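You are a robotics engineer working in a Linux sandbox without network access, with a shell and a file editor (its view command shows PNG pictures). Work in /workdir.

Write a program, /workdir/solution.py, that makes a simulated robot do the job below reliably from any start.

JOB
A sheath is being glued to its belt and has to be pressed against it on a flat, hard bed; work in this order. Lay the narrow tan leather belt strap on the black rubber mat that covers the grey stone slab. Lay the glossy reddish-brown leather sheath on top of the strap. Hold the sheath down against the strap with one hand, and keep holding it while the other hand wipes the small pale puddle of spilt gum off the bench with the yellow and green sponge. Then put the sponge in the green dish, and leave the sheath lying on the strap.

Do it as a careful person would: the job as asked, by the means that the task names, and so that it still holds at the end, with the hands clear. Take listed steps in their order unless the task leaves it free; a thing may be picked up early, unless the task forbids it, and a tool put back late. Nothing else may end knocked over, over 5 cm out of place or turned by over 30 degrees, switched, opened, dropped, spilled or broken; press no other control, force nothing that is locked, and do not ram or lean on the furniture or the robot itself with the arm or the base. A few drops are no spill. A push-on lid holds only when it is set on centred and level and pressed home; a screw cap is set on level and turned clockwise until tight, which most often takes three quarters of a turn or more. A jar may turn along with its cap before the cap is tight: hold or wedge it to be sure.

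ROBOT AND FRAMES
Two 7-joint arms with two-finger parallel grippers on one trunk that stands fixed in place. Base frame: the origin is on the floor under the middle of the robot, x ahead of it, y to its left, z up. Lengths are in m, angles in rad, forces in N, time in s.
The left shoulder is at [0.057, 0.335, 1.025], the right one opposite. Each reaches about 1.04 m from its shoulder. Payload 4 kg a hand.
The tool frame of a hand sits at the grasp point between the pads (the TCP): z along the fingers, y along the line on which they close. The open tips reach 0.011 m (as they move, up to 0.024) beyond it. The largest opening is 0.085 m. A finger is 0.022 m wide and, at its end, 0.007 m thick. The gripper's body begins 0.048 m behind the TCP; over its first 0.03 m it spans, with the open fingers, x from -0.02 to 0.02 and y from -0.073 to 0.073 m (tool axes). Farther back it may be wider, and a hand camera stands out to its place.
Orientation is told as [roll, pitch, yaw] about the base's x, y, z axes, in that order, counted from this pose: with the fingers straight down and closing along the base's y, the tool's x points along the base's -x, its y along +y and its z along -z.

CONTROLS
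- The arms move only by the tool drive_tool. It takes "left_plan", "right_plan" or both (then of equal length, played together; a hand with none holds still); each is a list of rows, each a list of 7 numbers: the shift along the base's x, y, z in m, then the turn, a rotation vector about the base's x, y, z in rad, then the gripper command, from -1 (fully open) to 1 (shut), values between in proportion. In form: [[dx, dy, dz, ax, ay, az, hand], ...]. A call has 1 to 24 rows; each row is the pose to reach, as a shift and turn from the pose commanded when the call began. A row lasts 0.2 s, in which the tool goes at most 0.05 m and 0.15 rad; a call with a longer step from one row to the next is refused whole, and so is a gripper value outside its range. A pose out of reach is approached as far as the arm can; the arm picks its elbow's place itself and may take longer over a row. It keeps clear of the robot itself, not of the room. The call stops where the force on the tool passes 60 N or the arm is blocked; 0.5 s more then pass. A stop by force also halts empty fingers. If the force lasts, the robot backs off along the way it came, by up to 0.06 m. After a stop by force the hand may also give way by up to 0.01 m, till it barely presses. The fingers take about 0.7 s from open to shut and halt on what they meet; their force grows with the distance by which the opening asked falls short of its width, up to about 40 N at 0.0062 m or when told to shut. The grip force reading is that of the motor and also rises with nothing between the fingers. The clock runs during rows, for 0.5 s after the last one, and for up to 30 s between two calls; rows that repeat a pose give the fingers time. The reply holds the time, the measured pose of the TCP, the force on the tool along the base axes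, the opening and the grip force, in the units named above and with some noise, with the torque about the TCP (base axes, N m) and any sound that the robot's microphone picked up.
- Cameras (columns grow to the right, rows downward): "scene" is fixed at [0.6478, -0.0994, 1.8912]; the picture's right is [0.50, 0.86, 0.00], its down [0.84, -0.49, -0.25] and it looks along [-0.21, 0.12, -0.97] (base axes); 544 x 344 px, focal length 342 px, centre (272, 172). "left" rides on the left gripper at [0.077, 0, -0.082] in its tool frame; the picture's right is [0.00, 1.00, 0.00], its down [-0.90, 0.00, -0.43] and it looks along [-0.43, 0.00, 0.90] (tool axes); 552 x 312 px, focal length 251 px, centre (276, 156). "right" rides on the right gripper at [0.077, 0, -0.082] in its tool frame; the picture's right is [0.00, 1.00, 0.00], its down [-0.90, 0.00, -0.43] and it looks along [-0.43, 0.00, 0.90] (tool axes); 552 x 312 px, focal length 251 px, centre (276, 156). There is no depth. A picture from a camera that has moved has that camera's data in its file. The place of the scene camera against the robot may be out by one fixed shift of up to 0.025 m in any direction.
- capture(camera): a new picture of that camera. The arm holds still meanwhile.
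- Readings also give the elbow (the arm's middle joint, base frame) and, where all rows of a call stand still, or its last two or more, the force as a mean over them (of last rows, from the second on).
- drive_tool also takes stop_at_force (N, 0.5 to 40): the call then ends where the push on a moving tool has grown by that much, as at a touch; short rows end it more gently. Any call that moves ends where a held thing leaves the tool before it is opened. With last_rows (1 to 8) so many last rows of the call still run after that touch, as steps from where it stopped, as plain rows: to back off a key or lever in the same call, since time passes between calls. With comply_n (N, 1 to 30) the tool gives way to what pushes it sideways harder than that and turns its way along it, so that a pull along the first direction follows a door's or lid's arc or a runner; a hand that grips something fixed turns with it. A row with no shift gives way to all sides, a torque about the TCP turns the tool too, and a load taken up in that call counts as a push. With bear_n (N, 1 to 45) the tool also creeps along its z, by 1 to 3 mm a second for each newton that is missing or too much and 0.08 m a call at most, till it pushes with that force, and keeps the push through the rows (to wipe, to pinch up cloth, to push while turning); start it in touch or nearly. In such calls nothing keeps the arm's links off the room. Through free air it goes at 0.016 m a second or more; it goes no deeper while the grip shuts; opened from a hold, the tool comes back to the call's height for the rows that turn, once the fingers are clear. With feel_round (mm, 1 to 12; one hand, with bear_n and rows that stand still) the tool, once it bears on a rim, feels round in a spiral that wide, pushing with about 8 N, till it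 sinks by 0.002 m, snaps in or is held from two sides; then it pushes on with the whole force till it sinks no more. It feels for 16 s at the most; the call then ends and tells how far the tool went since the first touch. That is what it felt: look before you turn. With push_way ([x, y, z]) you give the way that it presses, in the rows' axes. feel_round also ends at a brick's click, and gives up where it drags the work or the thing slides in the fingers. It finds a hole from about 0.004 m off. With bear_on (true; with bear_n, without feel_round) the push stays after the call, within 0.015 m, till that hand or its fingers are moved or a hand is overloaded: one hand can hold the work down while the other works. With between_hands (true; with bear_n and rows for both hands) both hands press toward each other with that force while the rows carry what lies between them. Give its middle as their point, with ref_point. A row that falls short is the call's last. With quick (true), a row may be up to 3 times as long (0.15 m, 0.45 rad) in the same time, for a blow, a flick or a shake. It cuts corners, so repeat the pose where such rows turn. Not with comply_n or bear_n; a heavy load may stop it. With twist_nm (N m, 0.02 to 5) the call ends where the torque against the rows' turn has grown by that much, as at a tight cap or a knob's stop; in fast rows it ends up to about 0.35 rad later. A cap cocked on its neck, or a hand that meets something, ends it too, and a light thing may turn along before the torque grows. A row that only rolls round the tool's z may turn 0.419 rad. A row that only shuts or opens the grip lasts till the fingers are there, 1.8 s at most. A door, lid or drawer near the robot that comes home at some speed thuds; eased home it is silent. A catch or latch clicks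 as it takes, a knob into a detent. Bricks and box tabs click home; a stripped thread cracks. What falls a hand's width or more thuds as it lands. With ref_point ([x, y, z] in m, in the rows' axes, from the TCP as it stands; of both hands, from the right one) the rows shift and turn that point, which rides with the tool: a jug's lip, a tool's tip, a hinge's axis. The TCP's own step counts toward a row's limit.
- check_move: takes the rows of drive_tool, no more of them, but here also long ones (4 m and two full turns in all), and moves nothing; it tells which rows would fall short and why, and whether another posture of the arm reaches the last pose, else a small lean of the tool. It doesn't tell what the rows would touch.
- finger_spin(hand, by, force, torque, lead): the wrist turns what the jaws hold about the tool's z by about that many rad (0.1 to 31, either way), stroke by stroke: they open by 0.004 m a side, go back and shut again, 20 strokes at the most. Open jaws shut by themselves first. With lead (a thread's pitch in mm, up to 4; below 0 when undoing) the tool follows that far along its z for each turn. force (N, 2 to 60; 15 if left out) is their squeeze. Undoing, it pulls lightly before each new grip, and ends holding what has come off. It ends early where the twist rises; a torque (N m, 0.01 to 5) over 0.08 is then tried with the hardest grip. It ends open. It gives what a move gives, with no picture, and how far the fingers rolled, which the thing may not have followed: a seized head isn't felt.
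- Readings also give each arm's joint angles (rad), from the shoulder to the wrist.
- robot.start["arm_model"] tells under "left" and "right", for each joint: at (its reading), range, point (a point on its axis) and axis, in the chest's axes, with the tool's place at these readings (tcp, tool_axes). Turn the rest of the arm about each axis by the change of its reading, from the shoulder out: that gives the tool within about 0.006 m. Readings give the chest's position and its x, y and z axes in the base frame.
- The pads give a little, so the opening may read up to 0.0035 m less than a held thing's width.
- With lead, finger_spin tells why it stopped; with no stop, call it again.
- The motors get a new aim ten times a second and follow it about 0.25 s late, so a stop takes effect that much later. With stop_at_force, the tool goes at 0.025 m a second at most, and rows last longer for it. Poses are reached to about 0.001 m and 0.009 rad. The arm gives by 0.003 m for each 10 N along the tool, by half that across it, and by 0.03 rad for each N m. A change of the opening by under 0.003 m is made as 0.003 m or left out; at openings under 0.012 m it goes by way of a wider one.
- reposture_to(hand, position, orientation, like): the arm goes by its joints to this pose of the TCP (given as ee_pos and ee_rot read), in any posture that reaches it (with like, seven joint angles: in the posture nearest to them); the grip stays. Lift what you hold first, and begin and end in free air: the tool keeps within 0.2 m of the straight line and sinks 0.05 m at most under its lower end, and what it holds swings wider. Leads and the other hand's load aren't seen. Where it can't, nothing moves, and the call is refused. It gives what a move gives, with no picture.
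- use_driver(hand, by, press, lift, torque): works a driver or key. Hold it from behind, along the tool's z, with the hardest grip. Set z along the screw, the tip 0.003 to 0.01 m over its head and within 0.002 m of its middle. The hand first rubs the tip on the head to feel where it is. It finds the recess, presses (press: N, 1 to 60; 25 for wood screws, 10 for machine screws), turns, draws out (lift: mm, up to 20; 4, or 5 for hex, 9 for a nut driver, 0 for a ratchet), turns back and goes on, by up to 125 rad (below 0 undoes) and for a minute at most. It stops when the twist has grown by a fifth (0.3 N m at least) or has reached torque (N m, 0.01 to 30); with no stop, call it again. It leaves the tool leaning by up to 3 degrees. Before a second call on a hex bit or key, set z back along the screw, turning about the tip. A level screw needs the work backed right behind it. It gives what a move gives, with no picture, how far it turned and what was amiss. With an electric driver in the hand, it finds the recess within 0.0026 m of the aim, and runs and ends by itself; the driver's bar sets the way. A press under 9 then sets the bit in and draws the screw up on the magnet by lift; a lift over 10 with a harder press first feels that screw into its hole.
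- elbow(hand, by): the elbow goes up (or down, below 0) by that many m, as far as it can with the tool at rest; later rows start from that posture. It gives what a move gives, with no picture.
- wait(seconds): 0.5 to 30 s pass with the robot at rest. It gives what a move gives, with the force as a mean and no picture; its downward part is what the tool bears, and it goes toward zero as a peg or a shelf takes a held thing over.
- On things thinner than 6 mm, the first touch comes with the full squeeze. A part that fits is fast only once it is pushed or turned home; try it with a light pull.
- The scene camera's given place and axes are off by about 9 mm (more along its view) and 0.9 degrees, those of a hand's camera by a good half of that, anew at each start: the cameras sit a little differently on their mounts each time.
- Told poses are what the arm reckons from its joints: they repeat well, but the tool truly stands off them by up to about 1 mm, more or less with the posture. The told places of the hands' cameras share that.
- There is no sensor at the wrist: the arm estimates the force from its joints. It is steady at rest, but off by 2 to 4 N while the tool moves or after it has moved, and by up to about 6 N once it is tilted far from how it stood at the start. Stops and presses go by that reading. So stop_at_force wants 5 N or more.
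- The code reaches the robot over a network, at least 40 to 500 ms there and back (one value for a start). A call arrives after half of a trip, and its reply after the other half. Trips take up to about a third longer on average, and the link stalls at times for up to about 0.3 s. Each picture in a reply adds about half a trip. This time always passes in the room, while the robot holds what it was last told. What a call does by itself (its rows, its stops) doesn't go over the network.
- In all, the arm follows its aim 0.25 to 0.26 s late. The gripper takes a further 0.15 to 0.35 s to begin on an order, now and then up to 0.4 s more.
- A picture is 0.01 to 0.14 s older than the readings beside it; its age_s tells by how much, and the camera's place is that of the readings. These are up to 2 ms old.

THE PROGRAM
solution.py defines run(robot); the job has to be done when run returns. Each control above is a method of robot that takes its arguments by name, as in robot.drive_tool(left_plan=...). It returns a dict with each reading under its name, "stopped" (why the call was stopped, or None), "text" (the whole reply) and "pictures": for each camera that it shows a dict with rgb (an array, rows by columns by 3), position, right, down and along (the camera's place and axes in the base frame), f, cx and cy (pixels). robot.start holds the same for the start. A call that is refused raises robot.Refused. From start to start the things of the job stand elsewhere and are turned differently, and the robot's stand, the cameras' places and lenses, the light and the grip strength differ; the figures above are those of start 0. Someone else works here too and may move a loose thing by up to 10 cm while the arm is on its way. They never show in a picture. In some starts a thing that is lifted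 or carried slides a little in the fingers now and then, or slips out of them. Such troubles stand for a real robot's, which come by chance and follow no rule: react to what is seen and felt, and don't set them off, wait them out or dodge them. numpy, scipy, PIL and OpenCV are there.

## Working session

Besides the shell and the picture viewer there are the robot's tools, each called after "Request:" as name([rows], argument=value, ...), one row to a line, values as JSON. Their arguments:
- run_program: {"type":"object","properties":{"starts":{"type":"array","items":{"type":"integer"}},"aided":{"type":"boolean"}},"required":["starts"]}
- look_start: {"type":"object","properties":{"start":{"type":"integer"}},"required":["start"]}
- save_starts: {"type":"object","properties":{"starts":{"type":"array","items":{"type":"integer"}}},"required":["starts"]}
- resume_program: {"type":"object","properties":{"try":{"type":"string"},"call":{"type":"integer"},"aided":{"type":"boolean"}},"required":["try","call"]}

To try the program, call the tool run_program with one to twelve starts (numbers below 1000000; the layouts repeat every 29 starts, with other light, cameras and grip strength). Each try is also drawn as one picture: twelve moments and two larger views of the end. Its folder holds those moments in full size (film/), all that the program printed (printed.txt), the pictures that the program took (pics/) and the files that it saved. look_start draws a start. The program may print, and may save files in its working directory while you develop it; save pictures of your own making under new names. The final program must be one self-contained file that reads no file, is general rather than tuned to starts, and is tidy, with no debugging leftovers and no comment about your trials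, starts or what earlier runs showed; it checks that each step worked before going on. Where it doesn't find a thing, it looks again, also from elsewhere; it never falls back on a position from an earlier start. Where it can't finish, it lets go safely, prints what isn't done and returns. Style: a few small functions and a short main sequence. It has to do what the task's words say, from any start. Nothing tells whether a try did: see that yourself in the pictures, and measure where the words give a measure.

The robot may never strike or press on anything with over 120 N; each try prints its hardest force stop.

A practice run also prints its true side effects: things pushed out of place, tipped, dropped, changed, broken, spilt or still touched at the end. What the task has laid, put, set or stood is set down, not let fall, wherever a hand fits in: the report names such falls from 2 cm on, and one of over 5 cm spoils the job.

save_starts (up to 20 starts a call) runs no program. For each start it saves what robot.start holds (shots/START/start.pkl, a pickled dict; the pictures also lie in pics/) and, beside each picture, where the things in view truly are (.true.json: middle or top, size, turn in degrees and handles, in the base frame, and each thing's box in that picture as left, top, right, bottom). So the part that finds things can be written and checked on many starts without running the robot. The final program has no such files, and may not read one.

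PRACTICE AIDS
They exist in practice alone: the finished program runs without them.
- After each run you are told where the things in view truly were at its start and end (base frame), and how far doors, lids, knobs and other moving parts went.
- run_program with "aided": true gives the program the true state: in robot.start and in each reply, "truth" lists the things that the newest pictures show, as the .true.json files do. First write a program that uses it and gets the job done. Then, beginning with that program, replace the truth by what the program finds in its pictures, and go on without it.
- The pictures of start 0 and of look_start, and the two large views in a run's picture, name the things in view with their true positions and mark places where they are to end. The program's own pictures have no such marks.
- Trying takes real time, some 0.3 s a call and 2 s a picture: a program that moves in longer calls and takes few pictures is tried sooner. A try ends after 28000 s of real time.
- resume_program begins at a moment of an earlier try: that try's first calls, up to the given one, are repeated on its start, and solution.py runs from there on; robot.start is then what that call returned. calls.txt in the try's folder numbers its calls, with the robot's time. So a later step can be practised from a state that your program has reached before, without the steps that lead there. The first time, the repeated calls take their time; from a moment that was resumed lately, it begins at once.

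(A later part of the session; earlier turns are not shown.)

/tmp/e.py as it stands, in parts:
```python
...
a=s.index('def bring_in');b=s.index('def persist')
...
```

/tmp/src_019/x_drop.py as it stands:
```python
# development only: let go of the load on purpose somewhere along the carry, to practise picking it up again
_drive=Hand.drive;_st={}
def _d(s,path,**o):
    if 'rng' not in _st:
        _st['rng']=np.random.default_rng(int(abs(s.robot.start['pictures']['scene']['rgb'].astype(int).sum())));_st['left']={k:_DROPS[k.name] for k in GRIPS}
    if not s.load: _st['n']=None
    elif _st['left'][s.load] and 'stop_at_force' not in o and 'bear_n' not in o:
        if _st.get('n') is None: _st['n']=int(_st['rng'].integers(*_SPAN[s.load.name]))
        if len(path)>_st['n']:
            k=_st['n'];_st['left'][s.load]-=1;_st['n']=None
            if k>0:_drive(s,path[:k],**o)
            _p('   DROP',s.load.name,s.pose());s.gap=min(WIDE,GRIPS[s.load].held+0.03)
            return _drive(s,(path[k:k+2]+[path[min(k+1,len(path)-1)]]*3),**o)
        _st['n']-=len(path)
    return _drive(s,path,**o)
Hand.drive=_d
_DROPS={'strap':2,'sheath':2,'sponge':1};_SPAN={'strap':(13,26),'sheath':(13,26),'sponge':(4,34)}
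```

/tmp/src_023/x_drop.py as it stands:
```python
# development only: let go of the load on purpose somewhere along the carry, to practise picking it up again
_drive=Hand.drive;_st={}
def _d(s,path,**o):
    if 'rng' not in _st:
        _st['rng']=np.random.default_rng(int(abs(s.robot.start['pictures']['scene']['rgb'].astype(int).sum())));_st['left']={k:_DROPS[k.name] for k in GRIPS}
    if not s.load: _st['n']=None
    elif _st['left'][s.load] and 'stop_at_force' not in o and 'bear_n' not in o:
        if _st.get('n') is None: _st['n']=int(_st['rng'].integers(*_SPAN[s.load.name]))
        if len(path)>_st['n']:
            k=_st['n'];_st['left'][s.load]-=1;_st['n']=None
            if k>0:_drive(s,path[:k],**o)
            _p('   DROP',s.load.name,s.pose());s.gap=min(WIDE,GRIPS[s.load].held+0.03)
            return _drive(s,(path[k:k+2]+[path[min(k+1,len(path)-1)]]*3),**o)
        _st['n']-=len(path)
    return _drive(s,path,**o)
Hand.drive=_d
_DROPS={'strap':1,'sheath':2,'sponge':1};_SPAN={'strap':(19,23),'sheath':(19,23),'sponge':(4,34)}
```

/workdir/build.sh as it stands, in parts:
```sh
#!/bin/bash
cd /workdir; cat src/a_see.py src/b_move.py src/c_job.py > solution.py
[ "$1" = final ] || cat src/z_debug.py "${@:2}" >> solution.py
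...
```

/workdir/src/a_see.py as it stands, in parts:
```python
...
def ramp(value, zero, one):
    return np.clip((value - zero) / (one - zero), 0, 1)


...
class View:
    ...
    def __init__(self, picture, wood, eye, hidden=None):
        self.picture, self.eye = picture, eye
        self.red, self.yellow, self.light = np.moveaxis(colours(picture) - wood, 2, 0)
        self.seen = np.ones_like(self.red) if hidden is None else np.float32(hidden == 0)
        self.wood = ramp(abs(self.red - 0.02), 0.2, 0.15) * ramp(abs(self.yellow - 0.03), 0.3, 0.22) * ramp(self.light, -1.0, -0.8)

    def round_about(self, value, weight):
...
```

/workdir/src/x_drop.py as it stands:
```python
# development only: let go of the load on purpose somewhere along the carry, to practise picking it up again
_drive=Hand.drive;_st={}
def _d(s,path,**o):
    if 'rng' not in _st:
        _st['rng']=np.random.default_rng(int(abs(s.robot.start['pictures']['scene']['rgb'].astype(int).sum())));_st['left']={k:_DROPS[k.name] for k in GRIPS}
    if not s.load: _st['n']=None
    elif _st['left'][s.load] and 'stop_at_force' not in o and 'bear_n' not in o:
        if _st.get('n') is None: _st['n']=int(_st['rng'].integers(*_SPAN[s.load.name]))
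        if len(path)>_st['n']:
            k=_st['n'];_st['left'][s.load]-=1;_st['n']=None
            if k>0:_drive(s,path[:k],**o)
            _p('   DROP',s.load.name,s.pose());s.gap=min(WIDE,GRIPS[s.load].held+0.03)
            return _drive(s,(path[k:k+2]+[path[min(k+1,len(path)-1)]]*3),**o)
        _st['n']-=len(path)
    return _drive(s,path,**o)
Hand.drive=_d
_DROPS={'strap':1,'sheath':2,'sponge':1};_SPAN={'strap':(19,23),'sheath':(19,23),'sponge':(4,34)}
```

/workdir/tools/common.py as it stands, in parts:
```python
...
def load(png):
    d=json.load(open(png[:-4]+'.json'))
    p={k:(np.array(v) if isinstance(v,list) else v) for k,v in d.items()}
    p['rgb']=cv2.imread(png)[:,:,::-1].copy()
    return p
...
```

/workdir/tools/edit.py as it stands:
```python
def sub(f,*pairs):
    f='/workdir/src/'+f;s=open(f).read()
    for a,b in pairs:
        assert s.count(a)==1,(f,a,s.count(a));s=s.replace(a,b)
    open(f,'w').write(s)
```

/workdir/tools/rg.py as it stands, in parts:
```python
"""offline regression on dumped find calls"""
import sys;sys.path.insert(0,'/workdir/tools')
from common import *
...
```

Request:
run_program(starts=[227,228,229,230,231,3001,3002,3003,3004,3005,3006,3007])

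```text
start 227: the program ran to its end; ended at 146 s after 91 calls; force stops 0; side effects: none; picture: runs/031_start227/film.png
truly, at the start (base frame, m): leather strap middle [0.609, 0.11, 0.912], turned 180.0 degrees; pounding mat middle [0.672, -0.235, 0.948], turned -179.0 degrees; russet sheath middle [0.632, 0.181, 0.919], turned 179.0 degrees; sponge middle [0.744, 0.052, 0.926]; green dish middle [0.552, 0.46, 0.922], turned 66.0 degrees; pack of chalk middle [0.715, -0.139, 0.963], turned 175.0 degrees; granite slab middle [0.675, -0.23, 0.927], turned 180.0 degrees; pack of tracing film middle [0.735, -0.132, 0.955], turned -178.0 degrees; bag of red beads middle [0.844, 0.018, 0.926]
truly, at the end (base frame, m): pounding mat middle [0.672, -0.235, 0.948], turned -179.0 degrees; russet sheath middle [0.665, -0.244, 0.964], turned -179.0 degrees; sponge middle [0.554, 0.457, 0.936]; green dish middle [0.552, 0.46, 0.922], turned 66.0 degrees; yellow note middle [0.296, 0.73, 0.92], its own corners [[0.345, 0.76, 0.91], [0.245, 0.757, 0.91], [0.247, 0.699, 0.91], [0.347, 0.702, 0.91]], 87% lying open; granite slab middle [0.675, -0.23, 0.927], turned 180.0 degrees; pack of chalk middle [0.715, -0.139, 0.963], turned 175.0 degrees; leg cord middle [0.397, 0.804, 0.912]; pack of tracing film middle [0.735, -0.132, 0.955], turned -178.0 degrees; glue bottle middle [0.761, 0.434, 0.929], turned -171.0 degrees; yellow note middle [0.726, 0.651, 0.911], its own corners [[0.748, 0.706, 0.91], [0.667, 0.663, 0.911], [0.703, 0.596, 0.91], [0.784, 0.639, 0.91]], 100% lying open
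truly, parts that move: press ram slides from 0 (shut) to 23 (open) mm: 0 at the start, 0 to 0 on the way, 0 at the end

start 228: the program ran to its end; ended at 160 s after 90 calls; force stops 0; side effects: none; picture: runs/031_start228/film.png
truly, at the start (base frame, m): leather strap middle [0.609, 0.06, 0.912], turned 180.0 degrees; pounding mat middle [0.672, -0.285, 0.948], turned -179.0 degrees; russet sheath middle [0.61, 0.13, 0.919], turned 180.0 degrees; sponge middle [0.735, -0.016, 0.926]; green dish middle [0.529, 0.429, 0.922], turned 15.0 degrees; pack of chalk middle [0.715, -0.189, 0.963], turned 175.0 degrees; granite slab middle [0.675, -0.28, 0.927], turned 180.0 degrees; glue bottle middle [0.761, 0.384, 0.929], turned -171.0 degrees; pack of tracing film middle [0.735, -0.182, 0.955], turned -178.0 degrees
truly, at the end (base frame, m): pounding mat middle [0.672, -0.285, 0.948], turned -179.0 degrees; russet sheath middle [0.672, -0.307, 0.964], turned 180.0 degrees; sponge middle [0.528, 0.426, 0.936]; green dish middle [0.529, 0.429, 0.922], turned 15.0 degrees; yellow note middle [0.296, 0.68, 0.92], its own corners [[0.345, 0.71, 0.91], [0.245, 0.707, 0.91], [0.247, 0.649, 0.91], [0.347, 0.652, 0.91]], 87% lying open; leg cord middle [0.397, 0.754, 0.912]; granite slab middle [0.675, -0.28, 0.927], turned 180.0 degrees; pack of chalk middle [0.715, -0.189, 0.963], turned 175.0 degrees; long sheath middle [0.22, 0.735, 0.921], turned -169.0 degrees; pack of tracing film middle [0.735, -0.182, 0.955], turned -178.0 degrees; press ram middle [0.64, -0.585, 1.123], slid to 0.0 (shut 0.0, open 0.023); yellow note middle [0.726, 0.601, 0.911], its own corners [[0.748, 0.656, 0.91], [0.667, 0.613, 0.911], [0.703, 0.546, 0.91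], [0.784, 0.589, 0.91]], 100% lying open
truly, parts that move: press ram slides from 0 (shut) to 23 (open) mm: 0 at the start, 0 to 0 on the way, 0 at the end; press lever turns from 0 (shut) to 26 (open) degrees: -0 at the start, -0 to -0 on the way, -0 at the end; right tool case latch turns from 0 (shut) to 80 (open) degrees: 0 at the start, 0 to 0 on the way, 0 at the end

start 229: the program ran to its end; ended at 255 s after 156 calls; force stops 0; side effects: none; picture: runs/031_start229/film.png
truly, at the start (base frame, m): leather strap middle [0.559, 0.06, 0.912], turned -180.0 degrees; pounding mat middle [0.622, -0.285, 0.948], turned -179.0 degrees; russet sheath middle [0.56, 0.13, 0.919], turned 180.0 degrees; sponge middle [0.694, -0.025, 0.926]; green dish middle [0.536, 0.325, 0.922], turned 157.0 degrees; pack of chalk middle [0.665, -0.189, 0.963], turned 175.0 degrees; granite slab middle [0.625, -0.28, 0.927], turned -180.0 degrees; pack of tracing film middle [0.685, -0.182, 0.955], turned -178.0 degrees; orange cap middle [0.852, -0.26, 1.047], turned -165.0 degrees
truly, at the end (base frame, m): pounding mat middle [0.623, -0.285, 0.948], turned -179.0 degrees; russet sheath middle [0.617, -0.296, 0.964], turned -178.0 degrees; sponge middle [0.537, 0.322, 0.936]; green dish middle [0.536, 0.325, 0.922], turned 157.0 degrees; granite slab middle [0.625, -0.28, 0.927], turned -180.0 degrees; yellow note middle [0.246, 0.68, 0.92], its own corners [[0.295, 0.71, 0.91], [0.195, 0.707, 0.91], [0.196, 0.649, 0.91], [0.296, 0.652, 0.91]], 87% lying open; pack of chalk middle [0.666, -0.189, 0.963], turned 175.0 degrees; pack of tracing film middle [0.686, -0.182, 0.955], turned -178.0 degrees; yellow note middle [0.675, 0.601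, 0.911], its own corners [[0.698, 0.656, 0.91], [0.617, 0.613, 0.911], [0.652, 0.546, 0.91], [0.734, 0.589, 0.91]], 100% lying open; glue bottle middle [0.71, 0.384, 0.929], turned -171.0 degrees
truly, parts that move: press ram slides from 0 (shut) to 23 (open) mm: 0 at the start, 0 to 0 on the way, 0 at the end; lace box lid turns from 0 (shut) to 140 (open) degrees: -0 at the start, -0 to -0 on the way, -0 at the end
trying again: the strap has slipped from the fingers
trying again: the sheath has slipped from the fingers
trying again: the sheath has slipped from the fingers
trying again: the sheath has slipped from the fingers

start 230: the program ran to its end; ended at 150 s after 91 calls; force stops 0; side effects: none; picture: runs/031_start230/film.png
truly, at the start (base frame, m): leather strap middle [0.559, 0.01, 0.912], turned 180.0 degrees; pounding mat middle [0.622, -0.335, 0.948], turned -179.0 degrees; russet sheath middle [0.506, 0.158, 0.919], turned 35.0 degrees; sponge middle [0.669, -0.057, 0.926]; green dish middle [0.513, 0.376, 0.922], turned -69.0 degrees; pack of chalk middle [0.665, -0.239, 0.963], turned 175.0 degrees; granite slab middle [0.625, -0.33, 0.927], turned 180.0 degrees; pack of tracing film middle [0.685, -0.232, 0.955], turned -178.0 degrees
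truly, at the end (base frame, m): leather strap middle [0.614, -0.352, 0.953], turned 180.0 degrees; pounding mat middle [0.623, -0.335, 0.948], turned -179.0 degrees; russet sheath middle [0.608, -0.352, 0.964], turned 1.0 degrees; sponge middle [0.515, 0.374, 0.936]; green dish middle [0.513, 0.376, 0.922], turned -69.0 degrees; yellow note middle [0.246, 0.63, 0.92], its own corners [[0.295, 0.66, 0.91], [0.195, 0.657, 0.91], [0.197, 0.599, 0.91], [0.297, 0.602, 0.91]], 87% lying open; leg cord middle [0.347, 0.704, 0.912]; pack of chalk middle [0.666, -0.239, 0.963], turned 175.0 degrees; granite slab middle [0.625, -0.33, 0.927], turned 180.0 degrees; pack of tracing film middle [0.686, -0.232, 0.955], turned -178.0 degrees; yellow note middle [0.675, 0.551, 0.911], its own corners [[0.698, 0.606, 0.91], [0.617, 0.563, 0.911], [0.653, 0.496, 0.91], [0.734, 0.539, 0.91]], 100% lying open; glue bottle middle [0.711, 0.334, 0.929], turned -171.0 degrees; nylon sheath middle [0.412, 0.847, 0.921], turned -88.0 degrees
truly, parts that move: lace box lid turns from 0 (shut) to 140 (open) degrees: -0 at the start, -0 to -0 on the way, -0 at the end

start 231: the program ran to its end; ended at 189 s after 119 calls; force stops 0; side effects: none; picture: runs/031_start231/film.png
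truly, at the start (base frame, m): leather strap middle [0.609, 0.06, 0.912], turned -180.0 degrees; pounding mat middle [0.672, -0.285, 0.948], turned -179.0 degrees; russet sheath middle [0.61, 0.13, 0.919], turned 180.0 degrees; sponge middle [0.742, -0.019, 0.926]; green dish middle [0.585, 0.337, 0.922], turned 92.0 degrees; pack of chalk middle [0.715, -0.189, 0.963], turned 175.0 degrees; granite slab middle [0.675, -0.28, 0.927], turned -180.0 degrees; pack of tracing film middle [0.735, -0.182, 0.955], turned -178.0 degrees; glue bottle middle [0.76, 0.384, 0.929], turned -171.0 degrees
truly, at the end (base frame, m): pounding mat middle [0.673, -0.285, 0.948], turned -179.0 degrees; russet sheath middle [0.669, -0.3, 0.964], turned -180.0 degrees; sponge middle [0.587, 0.332, 0.936]; green dish middle [0.585, 0.337, 0.922], turned 92.0 degrees; yellow note middle [0.296, 0.68, 0.92], its own corners [[0.345, 0.71, 0.91], [0.245, 0.707, 0.91], [0.246, 0.649, 0.91], [0.346, 0.652, 0.91]], 87% lying open; granite slab middle [0.675, -0.28, 0.927], turned -180.0 degrees; leg cord middle [0.396, 0.754, 0.912]; pack of chalk middle [0.716, -0.189, 0.963], turned 175.0 degrees; long sheath middle [0.219, 0.735, 0.921], turned -169.0 degrees; pack of tracing film middle [0.736, -0.182, 0.955], turned -178.0 degrees; press ram middle [0.64, -0.585, 1.123], slid to 0.0 (shut 0.0, open 0.023); yellow note middle [0.725, 0.601, 0.911], its own corners [[0.748, 0.656, 0.91], [0.667, 0.613, 0.911], [0.702, 0.546, 0.91], [0.784, 0.589, 0.91]], 100% lying open
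truly, parts that move: press ram slides from 0 (shut) to 23 (open) mm: 0 at the start, 0 to 0 on the way, 0 at the end; right tool case latch turns from 0 (shut) to 80 (open) degrees: 0 at the start, 0 to 0 on the way, 0 at the end; lace box lid turns from 0 (shut) to 140 (open) degrees: -0 at the start, -0 to -0 on the way, -0 at the end; press lever turns from 0 (shut) to 26 (open) degrees: -0 at the start, -0 to -0 on the way, -0 at the end
trying again: stopped in row 2 (right hand): the held thing left the tool; the commanded pose is now the measured one
trying again: the fingers have missed the strap

start 3001: the program ran to its end; ended at 227 s after 137 calls; force stops 0; side effects: none; picture: runs/031_start3001/film.png
truly, at the start (base frame, m): leather strap middle [0.609, 0.06, 0.912], turned 180.0 degrees; pounding mat middle [0.672, -0.285, 0.948], turned -179.0 degrees; russet sheath middle [0.61, 0.13, 0.919], turned 180.0 degrees; sponge middle [0.739, -0.014, 0.926]; green dish middle [0.558, 0.392, 0.922], turned 82.0 degrees; pack of chalk middle [0.715, -0.189, 0.963], turned 175.0 degrees; granite slab middle [0.675, -0.28, 0.927], turned 180.0 degrees; pack of tracing film middle [0.735, -0.182, 0.955], turned -178.0 degrees; glue bottle middle [0.761, 0.384, 0.929], turned -171.0 degrees
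truly, at the end (base frame, m): pounding mat middle [0.672, -0.285, 0.948], turned -179.0 degrees; russet sheath middle [0.668, -0.305, 0.964], turned 180.0 degrees; sponge middle [0.56, 0.39, 0.936]; green dish middle [0.558, 0.392, 0.922], turned 82.0 degrees; yellow note middle [0.296, 0.68, 0.92], its own corners [[0.345, 0.71, 0.91], [0.245, 0.707, 0.91], [0.247, 0.649, 0.91], [0.347, 0.652, 0.91]], 87% lying open; granite slab middle [0.675, -0.28, 0.927], turned 180.0 degrees; leg cord middle [0.397, 0.754, 0.912]; pack of chalk middle [0.715, -0.189, 0.963], turned 175.0 degrees; long sheath middle [0.22, 0.735, 0.921], turned -169.0 degrees; pack of tracing film middle [0.735, -0.182, 0.955], turned -178.0 degrees; press ram middle [0.64, -0.585, 1.123], slid to 0.0 (shut 0.0, open 0.023); yellow note middle [0.726, 0.601, 0.911], its own corners [[0.748, 0.656, 0.91], [0.667, 0.613, 0.911], [0.703, 0.546, 0.91], [0.784, 0.589, 0.91]], 100% lying open
truly, parts that move: press ram slides from 0 (shut) to 23 (open) mm: 0 at the start, 0 to 0 on the way, 0 at the end; lace box lid turns from 0 (shut) to 140 (open) degrees: -0 at the start, -0 to -0 on the way, -0 at the end; press lever turns from 0 (shut) to 26 (open) degrees: -0 at the start, -0 to -0 on the way, -0 at the end
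trying again: the strap has slipped from the fingers
trying again: the fingers have missed the strap
trying again: the strap has slipped from the fingers

start 3002: the program ran to its end; ended at 188 s after 109 calls; force stops 0; side effects: none; picture: runs/031_start3002/film.png
truly, at the start (base frame, m): leather strap middle [0.559, 0.06, 0.912], turned 180.0 degrees; pounding mat middle [0.622, -0.285, 0.948], turned -179.0 degrees; russet sheath middle [0.507, 0.199, 0.919], turned 151.0 degrees; sponge middle [0.704, 0.033, 0.926]; green dish middle [0.495, 0.384, 0.922], turned 47.0 degrees; pack of chalk middle [0.665, -0.189, 0.963], turned 175.0 degrees; glue bottle middle [0.711, 0.384, 0.929], turned -171.0 degrees; granite slab middle [0.625, -0.28, 0.927], turned 180.0 degrees; pack of tracing film middle [0.685, -0.182, 0.955], turned -178.0 degrees; bag of blue beads middle [0.78, 0.209, 0.93]
truly, at the end (base frame, m): pounding mat middle [0.623, -0.285, 0.948], turned -179.0 degrees; russet sheath middle [0.62, -0.295, 0.964], turned -179.0 degrees; sponge middle [0.497, 0.382, 0.936]; green dish middle [0.495, 0.384, 0.922], turned 47.0 degrees; granite slab middle [0.625, -0.28, 0.927], turned 180.0 degrees; pack of chalk middle [0.666, -0.189, 0.963], turned 175.0 degrees; pack of tracing film middle [0.686, -0.182, 0.955], turned -178.0 degrees; yellow note middle [0.676, 0.601, 0.911], its own corners [[0.698, 0.656, 0.91], [0.617, 0.613, 0.911], [0.653, 0.546, 0.91], [0.734, 0.589, 0.91]], 100% lying open; press ram middle [0.59, -0.585, 1.123], slid to 0.0 (shut 0.0, open 0.023); glue bottle middle [0.711, 0.384, 0.929], turned -171.0 degrees
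truly, parts that move: press ram slides from 0 (shut) to 23 (open) mm: 0 at the start, 0 to 0 on the way, 0 at the end

start 3003: the program ran to its end; ended at 222 s after 133 calls; force stops 0; side effects: none; picture: runs/031_start3003/film.png
truly, at the start (base frame, m): leather strap middle [0.559, 0.11, 0.912], turned 180.0 degrees; pounding mat middle [0.622, -0.235, 0.948], turned -179.0 degrees; russet sheath middle [0.606, 0.257, 0.919], turned -79.0 degrees; sponge middle [0.646, -0.002, 0.926]; green dish middle [0.495, 0.481, 0.922], turned 33.0 degrees; pack of chalk middle [0.665, -0.139, 0.963], turned 175.0 degrees; granite slab middle [0.625, -0.23, 0.927], turned 180.0 degrees; pack of tracing film middle [0.685, -0.132, 0.955], turned -178.0 degrees
truly, at the end (base frame, m): pounding mat middle [0.622, -0.235, 0.948], turned -179.0 degrees; russet sheath middle [0.607, -0.248, 0.964], turned 0.0 degrees; sponge middle [0.495, 0.479, 0.936]; green dish middle [0.495, 0.481, 0.922], turned 33.0 degrees; granite slab middle [0.625, -0.23, 0.927], turned 180.0 degrees; press ram middle [0.59, -0.535, 1.123], slid to 0.0 (shut 0.0, open 0.023); pack of chalk middle [0.665, -0.139, 0.963], turned 175.0 degrees; yellow note middle [0.246, 0.73, 0.92], its own corners [[0.295, 0.76, 0.91], [0.195, 0.757, 0.91], [0.197, 0.699, 0.91], [0.297, 0.702, 0.91]], 87% lying open; pack of tracing film middle [0.685, -0.132, 0.955], turned -178.0 degrees; glue bottle middle [0.711, 0.434, 0.929], turned -171.0 degrees; leg cord middle [0.347, 0.804, 0.912]; yellow note middle [0.676, 0.651, 0.911], its own corners [[0.698, 0.706, 0.91], [0.617, 0.663, 0.911], [0.653, 0.596, 0.91], [0.734, 0.639, 0.91]], 100% lying open; long sheath middle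 [0.17, 0.785, 0.921], turned -169.0 degrees
truly, parts that move: press ram slides from 0 (shut) to 23 (open) mm: 0 at the start, 0 to 0 on the way, 0 at the end
trying again: the sheath has slipped from the fingers
trying again: the sheath has slipped from the fingers

start 3004: the program ran to its end; ended at 200 s after 104 calls; force stops 0; side effects: none; picture: runs/031_start3004/film.png
truly, at the start (base frame, m): leather strap middle [0.609, 0.11, 0.912], turned 180.0 degrees; pounding mat middle [0.672, -0.235, 0.948], turned -179.0 degrees; russet sheath middle [0.56, 0.168, 0.919], turned -175.0 degrees; sponge middle [0.694, 0.013, 0.926]; green dish middle [0.534, 0.487, 0.922], turned 141.0 degrees; pack of chalk middle [0.715, -0.139, 0.963], turned 175.0 degrees; granite slab middle [0.675, -0.23, 0.927], turned 180.0 degrees; pack of tracing film middle [0.735, -0.132, 0.955], turned -178.0 degrees
truly, at the end (base frame, m): pounding mat middle [0.673, -0.235, 0.948], turned -179.0 degrees; russet sheath middle [0.671, -0.256, 0.964], turned 179.0 degrees; sponge middle [0.537, 0.486, 0.936]; green dish middle [0.534, 0.487, 0.922], turned 141.0 degrees; yellow note middle [0.296, 0.73, 0.92], its own corners [[0.345, 0.76, 0.91], [0.245, 0.757, 0.91], [0.247, 0.699, 0.91], [0.347, 0.702, 0.91]], 87% lying open; granite slab middle [0.675, -0.23, 0.927], turned 180.0 degrees; pack of chalk middle [0.716, -0.139, 0.963], turned 175.0 degrees; leg cord middle [0.397, 0.804, 0.912]; pack of tracing film middle [0.736, -0.132, 0.955], turned -178.0 degrees; long sheath middle [0.22, 0.785, 0.921], turned -169.0 degrees; glue bottle middle [0.761, 0.434, 0.929], turned -171.0 degrees; yellow note middle [0.726, 0.651, 0.911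], its own corners [[0.748, 0.706, 0.91], [0.667, 0.663, 0.911], [0.703, 0.596, 0.91], [0.784, 0.639, 0.91]], 100% lying open
truly, parts that move: press ram slides from 0 (shut) to 23 (open) mm: 0 at the start, 0 to 0 on the way, 0 at the end; lace box lid turns from 0 (shut) to 140 (open) degrees: -0 at the start, -0 to -0 on the way, -0 at the end
trying again: the sponge has slipped from the fingers

start 3005: the program ran to its end; ended at 175 s after 111 calls; force stops 0; side effects: none; picture: runs/031_start3005/film.png
truly, at the start (base frame, m): leather strap middle [0.559, 0.11, 0.912], turned 180.0 degrees; pounding mat middle [0.622, -0.235, 0.948], turned -179.0 degrees; russet sheath middle [0.56, 0.18, 0.919], turned 180.0 degrees; sponge middle [0.68, 0.008, 0.926]; green dish middle [0.559, 0.415, 0.922], turned 97.0 degrees; pack of chalk middle [0.665, -0.139, 0.963], turned 175.0 degrees; pack of tracing film middle [0.685, -0.132, 0.955], turned -178.0 degrees; granite slab middle [0.625, -0.23, 0.927], turned 180.0 degrees; bag of red beads middle [0.794, 0.018, 0.926]; orange cap middle [0.852, -0.21, 1.047], turned -165.0 degrees; spare oil bottle middle [0.852, -0.21, 0.983], turned -165.0 degrees; glue bottle middle [0.711, 0.434, 0.929], turned -171.0 degrees
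truly, at the end (base frame, m): pounding mat middle [0.623, -0.235, 0.948], turned -179.0 degrees; russet sheath middle [0.6, -0.249, 0.964], turned 179.0 degrees; sponge middle [0.56, 0.411, 0.936]; green dish middle [0.559, 0.415, 0.922], turned 97.0 degrees; granite slab middle [0.625, -0.23, 0.927], turned 180.0 degrees; pack of chalk middle [0.666, -0.139, 0.963], turned 175.0 degrees; pack of tracing film middle [0.686, -0.132, 0.955], turned -178.0 degrees; glue bottle middle [0.711, 0.434, 0.929], turned -171.0 degrees; yellow note middle [0.676, 0.651, 0.911], its own corners [[0.698, 0.706, 0.91], [0.617, 0.663, 0.911], [0.653, 0.596, 0.91], [0.734, 0.639, 0.91]], 100% lying open
truly, parts that move: press ram slides from 0 (shut) to 23 (open) mm: 0 at the start, 0 to 0 on the way, 0 at the end
trying again: the sheath has slipped from the fingers

start 3006: the program ran to its end; ended at 220 s after 122 calls; force stops 0; side effects: none; picture: runs/031_start3006/film.png
truly, at the start (base frame, m): leather strap middle [0.559, 0.11, 0.912], turned 180.0 degrees; pounding mat middle [0.622, -0.235, 0.948], turned -179.0 degrees; russet sheath middle [0.582, 0.268, 0.919], turned -11.0 degrees; sponge middle [0.632, 0.008, 0.926]; green dish middle [0.559, 0.418, 0.922], turned 108.0 degrees; pack of chalk middle [0.665, -0.139, 0.963], turned 175.0 degrees; granite slab middle [0.625, -0.23, 0.927], turned 180.0 degrees; pack of tracing film middle [0.685, -0.132, 0.955], turned -178.0 degrees; glue bottle middle [0.711, 0.434, 0.929], turned -171.0 degrees
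truly, at the end (base frame, m): leather strap middle [0.614, -0.255, 0.953], turned -180.0 degrees; pounding mat middle [0.622, -0.235, 0.948], turned -179.0 degrees; russet sheath middle [0.61, -0.255, 0.964], turned 1.0 degrees; sponge middle [0.559, 0.415, 0.936]; green dish middle [0.559, 0.418, 0.922], turned 108.0 degrees; granite slab middle [0.625, -0.23, 0.927], turned 180.0 degrees; pack of chalk middle [0.666, -0.139, 0.963], turned 175.0 degrees; pack of tracing film middle [0.686, -0.132, 0.955], turned -178.0 degrees; glue bottle middle [0.711, 0.434, 0.929], turned -171.0 degrees; yellow note middle [0.676, 0.651, 0.911], its own corners [[0.698, 0.706, 0.91], [0.617, 0.663, 0.911], [0.653, 0.596, 0.91], [0.734, 0.639, 0.91]], 100% lying open; long sheath middle [0.17, 0.785, 0.921], turned -169.0 degrees
truly, parts that move: press ram slides from 0 (shut) to 23 (open) mm: 0 at the start, 0 to 0 on the way, 0 at the end
trying again: the fingers have missed the strap

start 3007: the program ran to its end; ended at 154 s after 92 calls; force stops 0; side effects: none; picture: runs/031_start3007/film.png
truly, at the start (base frame, m): leather strap middle [0.609, 0.11, 0.912], turned 180.0 degrees; pounding mat middle [0.672, -0.235, 0.948], turned -179.0 degrees; russet sheath middle [0.61, 0.18, 0.919], turned 180.0 degrees; sponge middle [0.755, 0.025, 0.926]; green dish middle [0.537, 0.358, 0.922], turned 135.0 degrees; pack of chalk middle [0.715, -0.139, 0.963], turned 175.0 degrees; granite slab middle [0.675, -0.23, 0.927], turned 180.0 degrees; pack of tracing film middle [0.735, -0.132, 0.955], turned -178.0 degrees
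truly, at the end (base frame, m): pounding mat middle [0.672, -0.235, 0.948], turned -179.0 degrees; russet sheath middle [0.667, -0.249, 0.964], turned 180.0 degrees; sponge middle [0.539, 0.357, 0.936]; green dish middle [0.537, 0.358, 0.922], turned 135.0 degrees; yellow note middle [0.296, 0.73, 0.92], its own corners [[0.345, 0.76, 0.91], [0.245, 0.757, 0.91], [0.247, 0.699, 0.91], [0.347, 0.702, 0.91]], 87% lying open; granite slab middle [0.675, -0.23, 0.927], turned 180.0 degrees; press ram middle [0.64, -0.535, 1.123], slid to 0.0 (shut 0.0, open 0.023); pack of chalk middle [0.715, -0.139, 0.963], turned 175.0 degrees; leg cord middle [0.397, 0.804, 0.912]; pack of tracing film middle [0.735, -0.132, 0.955], turned -178.0 degrees; long sheath middle [0.22, 0.785, 0.921], turned -169.0 degrees; glue bottle middle [0.761, 0.434, 0.929], turned -171.0 degrees; yellow note middle [0.726, 0.651, 0.911], its own corners [[0.748, 0.706, 0.91], [0.667, 0.663, 0.911], [0.703, 0.596, 0.91], [0.784, 0.639, 0.91]], 100% lying open
truly, parts that move: press ram slides from 0 (shut) to 23 (open) mm: 0 at the start, 0 to 0 on the way, 0 at the end; press lever turns from 0 (shut) to 26 (open) degrees: -0 at the start, -0 to -0 on the way, -0 at the end; right tool case latch turns from 0 (shut) to 80 (open) degrees: 0 at the start, 0 to 0 on the way, 0 at the end
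```

```bash
cd /workdir && cat > tools/gumsheet.py <<'EOF'
"""for each try: the left hand's picture of the puddle before and after the wipe, and the last scene picture before the hold ends"""
import cv2,glob,sys,json,numpy as np,os
rows=[]
for d in sys.argv[1:]:
    P=[]
    for f in sorted(glob.glob(d+'/pics/*_left.png')):
        j=json.load(open(f[:-4]+'.json'));P.append((f,np.array(j['position'])))
    before=[f for f,p in P if p[2]>1.18 and abs(p[1])<0.09 and p[0]<0.62]
    after=[f for f,p in P if p[2]<1.13 and p[1]<0.18 and p[0]<0.68]
    film=sorted(glob.glob(d+'/film/*'))
    ims=[cv2.resize(cv2.imread(f),(310,180),interpolation=cv2.INTER_AREA) for f in (before[0] if before else film[0],after[-1],film[-2])]
    cv2.putText(ims[0],d.split('start')[1],(5,20),0,.7,(0,255,255),2);rows.append(np.hstack(ims))
if len(rows)%2:rows.append(rows[0]*0)
cv2.imwrite('/workdir/view/a.png',np.vstack([np.hstack(rows[i:i+2]) for i in range(0,len(rows),2)]))
EOF
python3 tools/gumsheet.py runs/031_*
```

```text
(no output)
```

View /workdir/view/a.png

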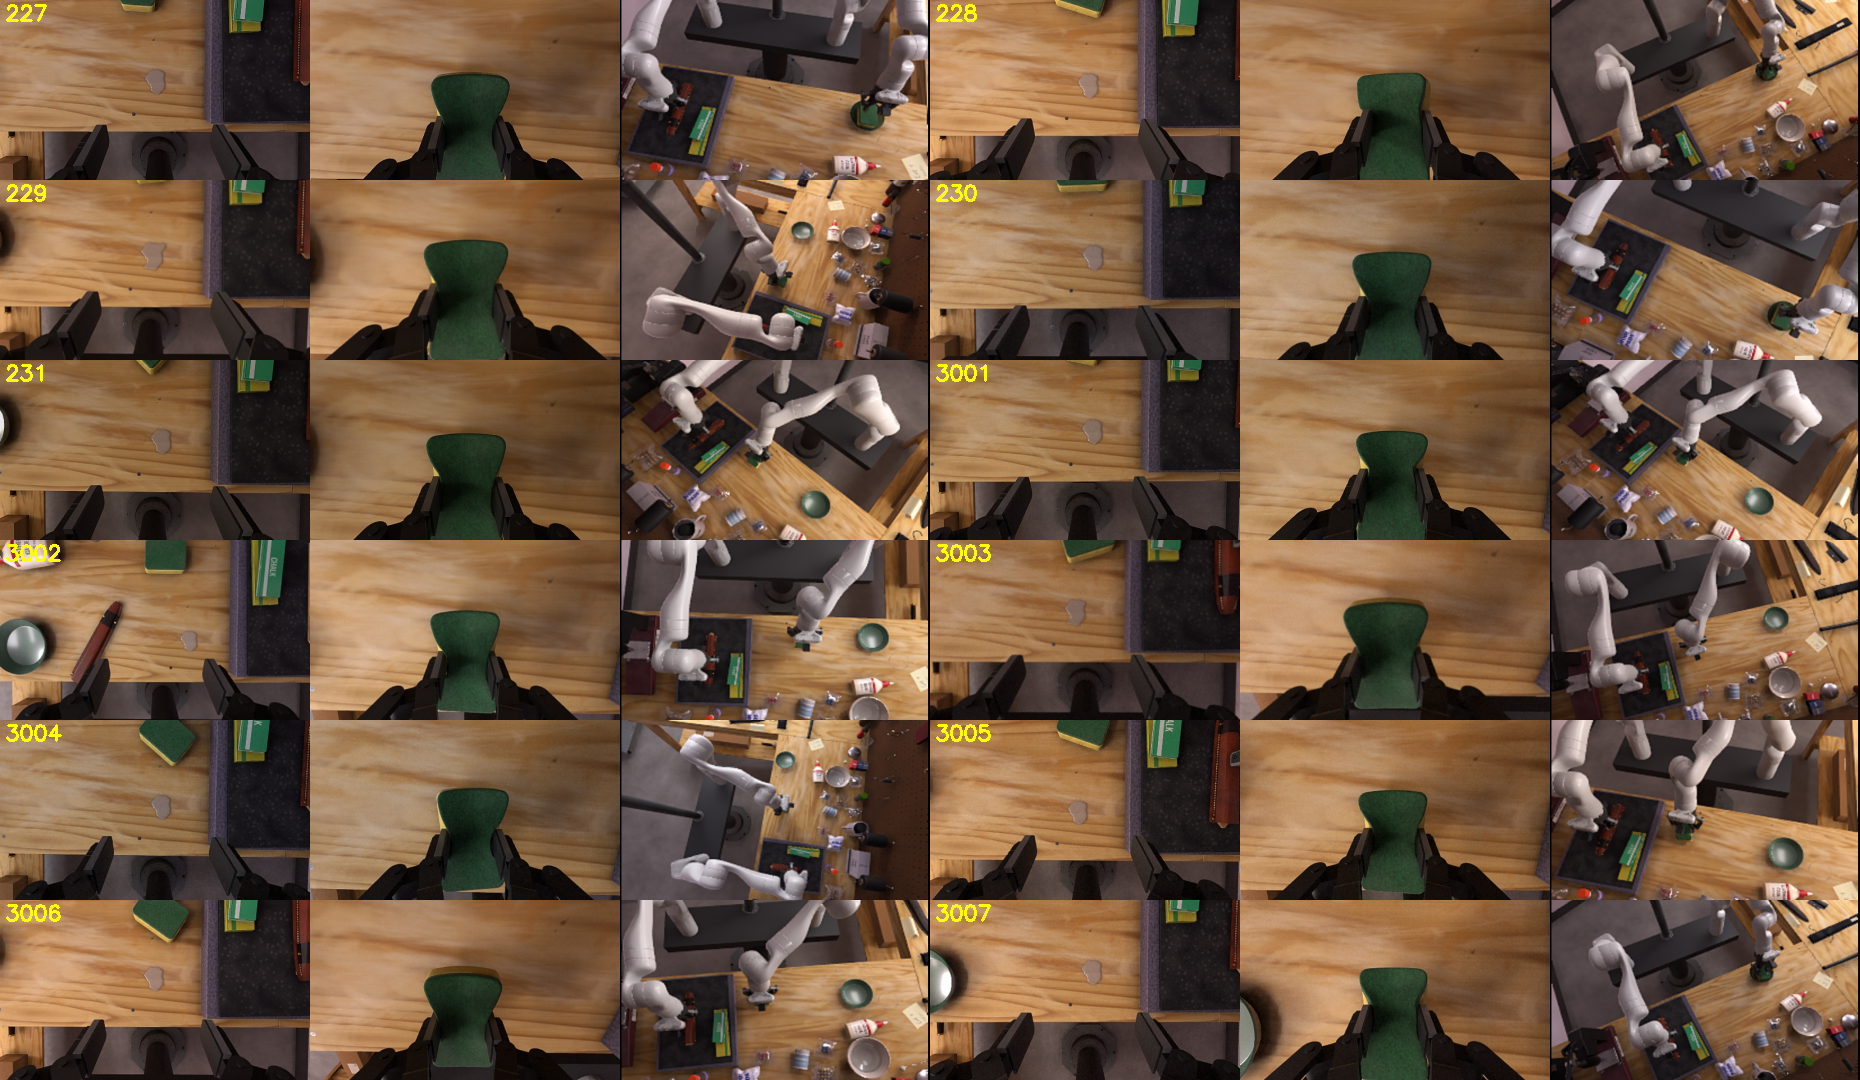

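```bash
cd /workdir && cat > /tmp/e2.py <<'EOF'
import sys;sys.path.insert(0,'/workdir/tools')
from edit import sub
sub('a_see.py',('''        self.wood = ramp(abs(self.red - 0.02), 0.2, 0.15) * ramp(abs(self.yellow - 0.03), 0.3, 0.22) * ramp(self.light, -1.0, -0.8)
''','''        self.wood = (ramp(abs(self.red - 0.02), 0.2, 0.15) * ramp(abs(self.yellow - 0.03), 0.3, 0.22)
                     * ramp(self.light, -1.0, -0.8))
'''))
sub('x_drop.py',("_DROPS={'strap':1,'sheath':2,'sponge':1};_SPAN={'strap':(19,23),'sheath':(19,23),'sponge':(4,34)}","_DROPS={'strap':2,'sheath':3,'sponge':2};_SPAN={'strap':(3,36),'sheath':(3,40),'sponge':(3,40)}"))
EOF
python3 /tmp/e2.py; ./build.sh dev src/x_drop.py
```

```text
846 solution.py
```

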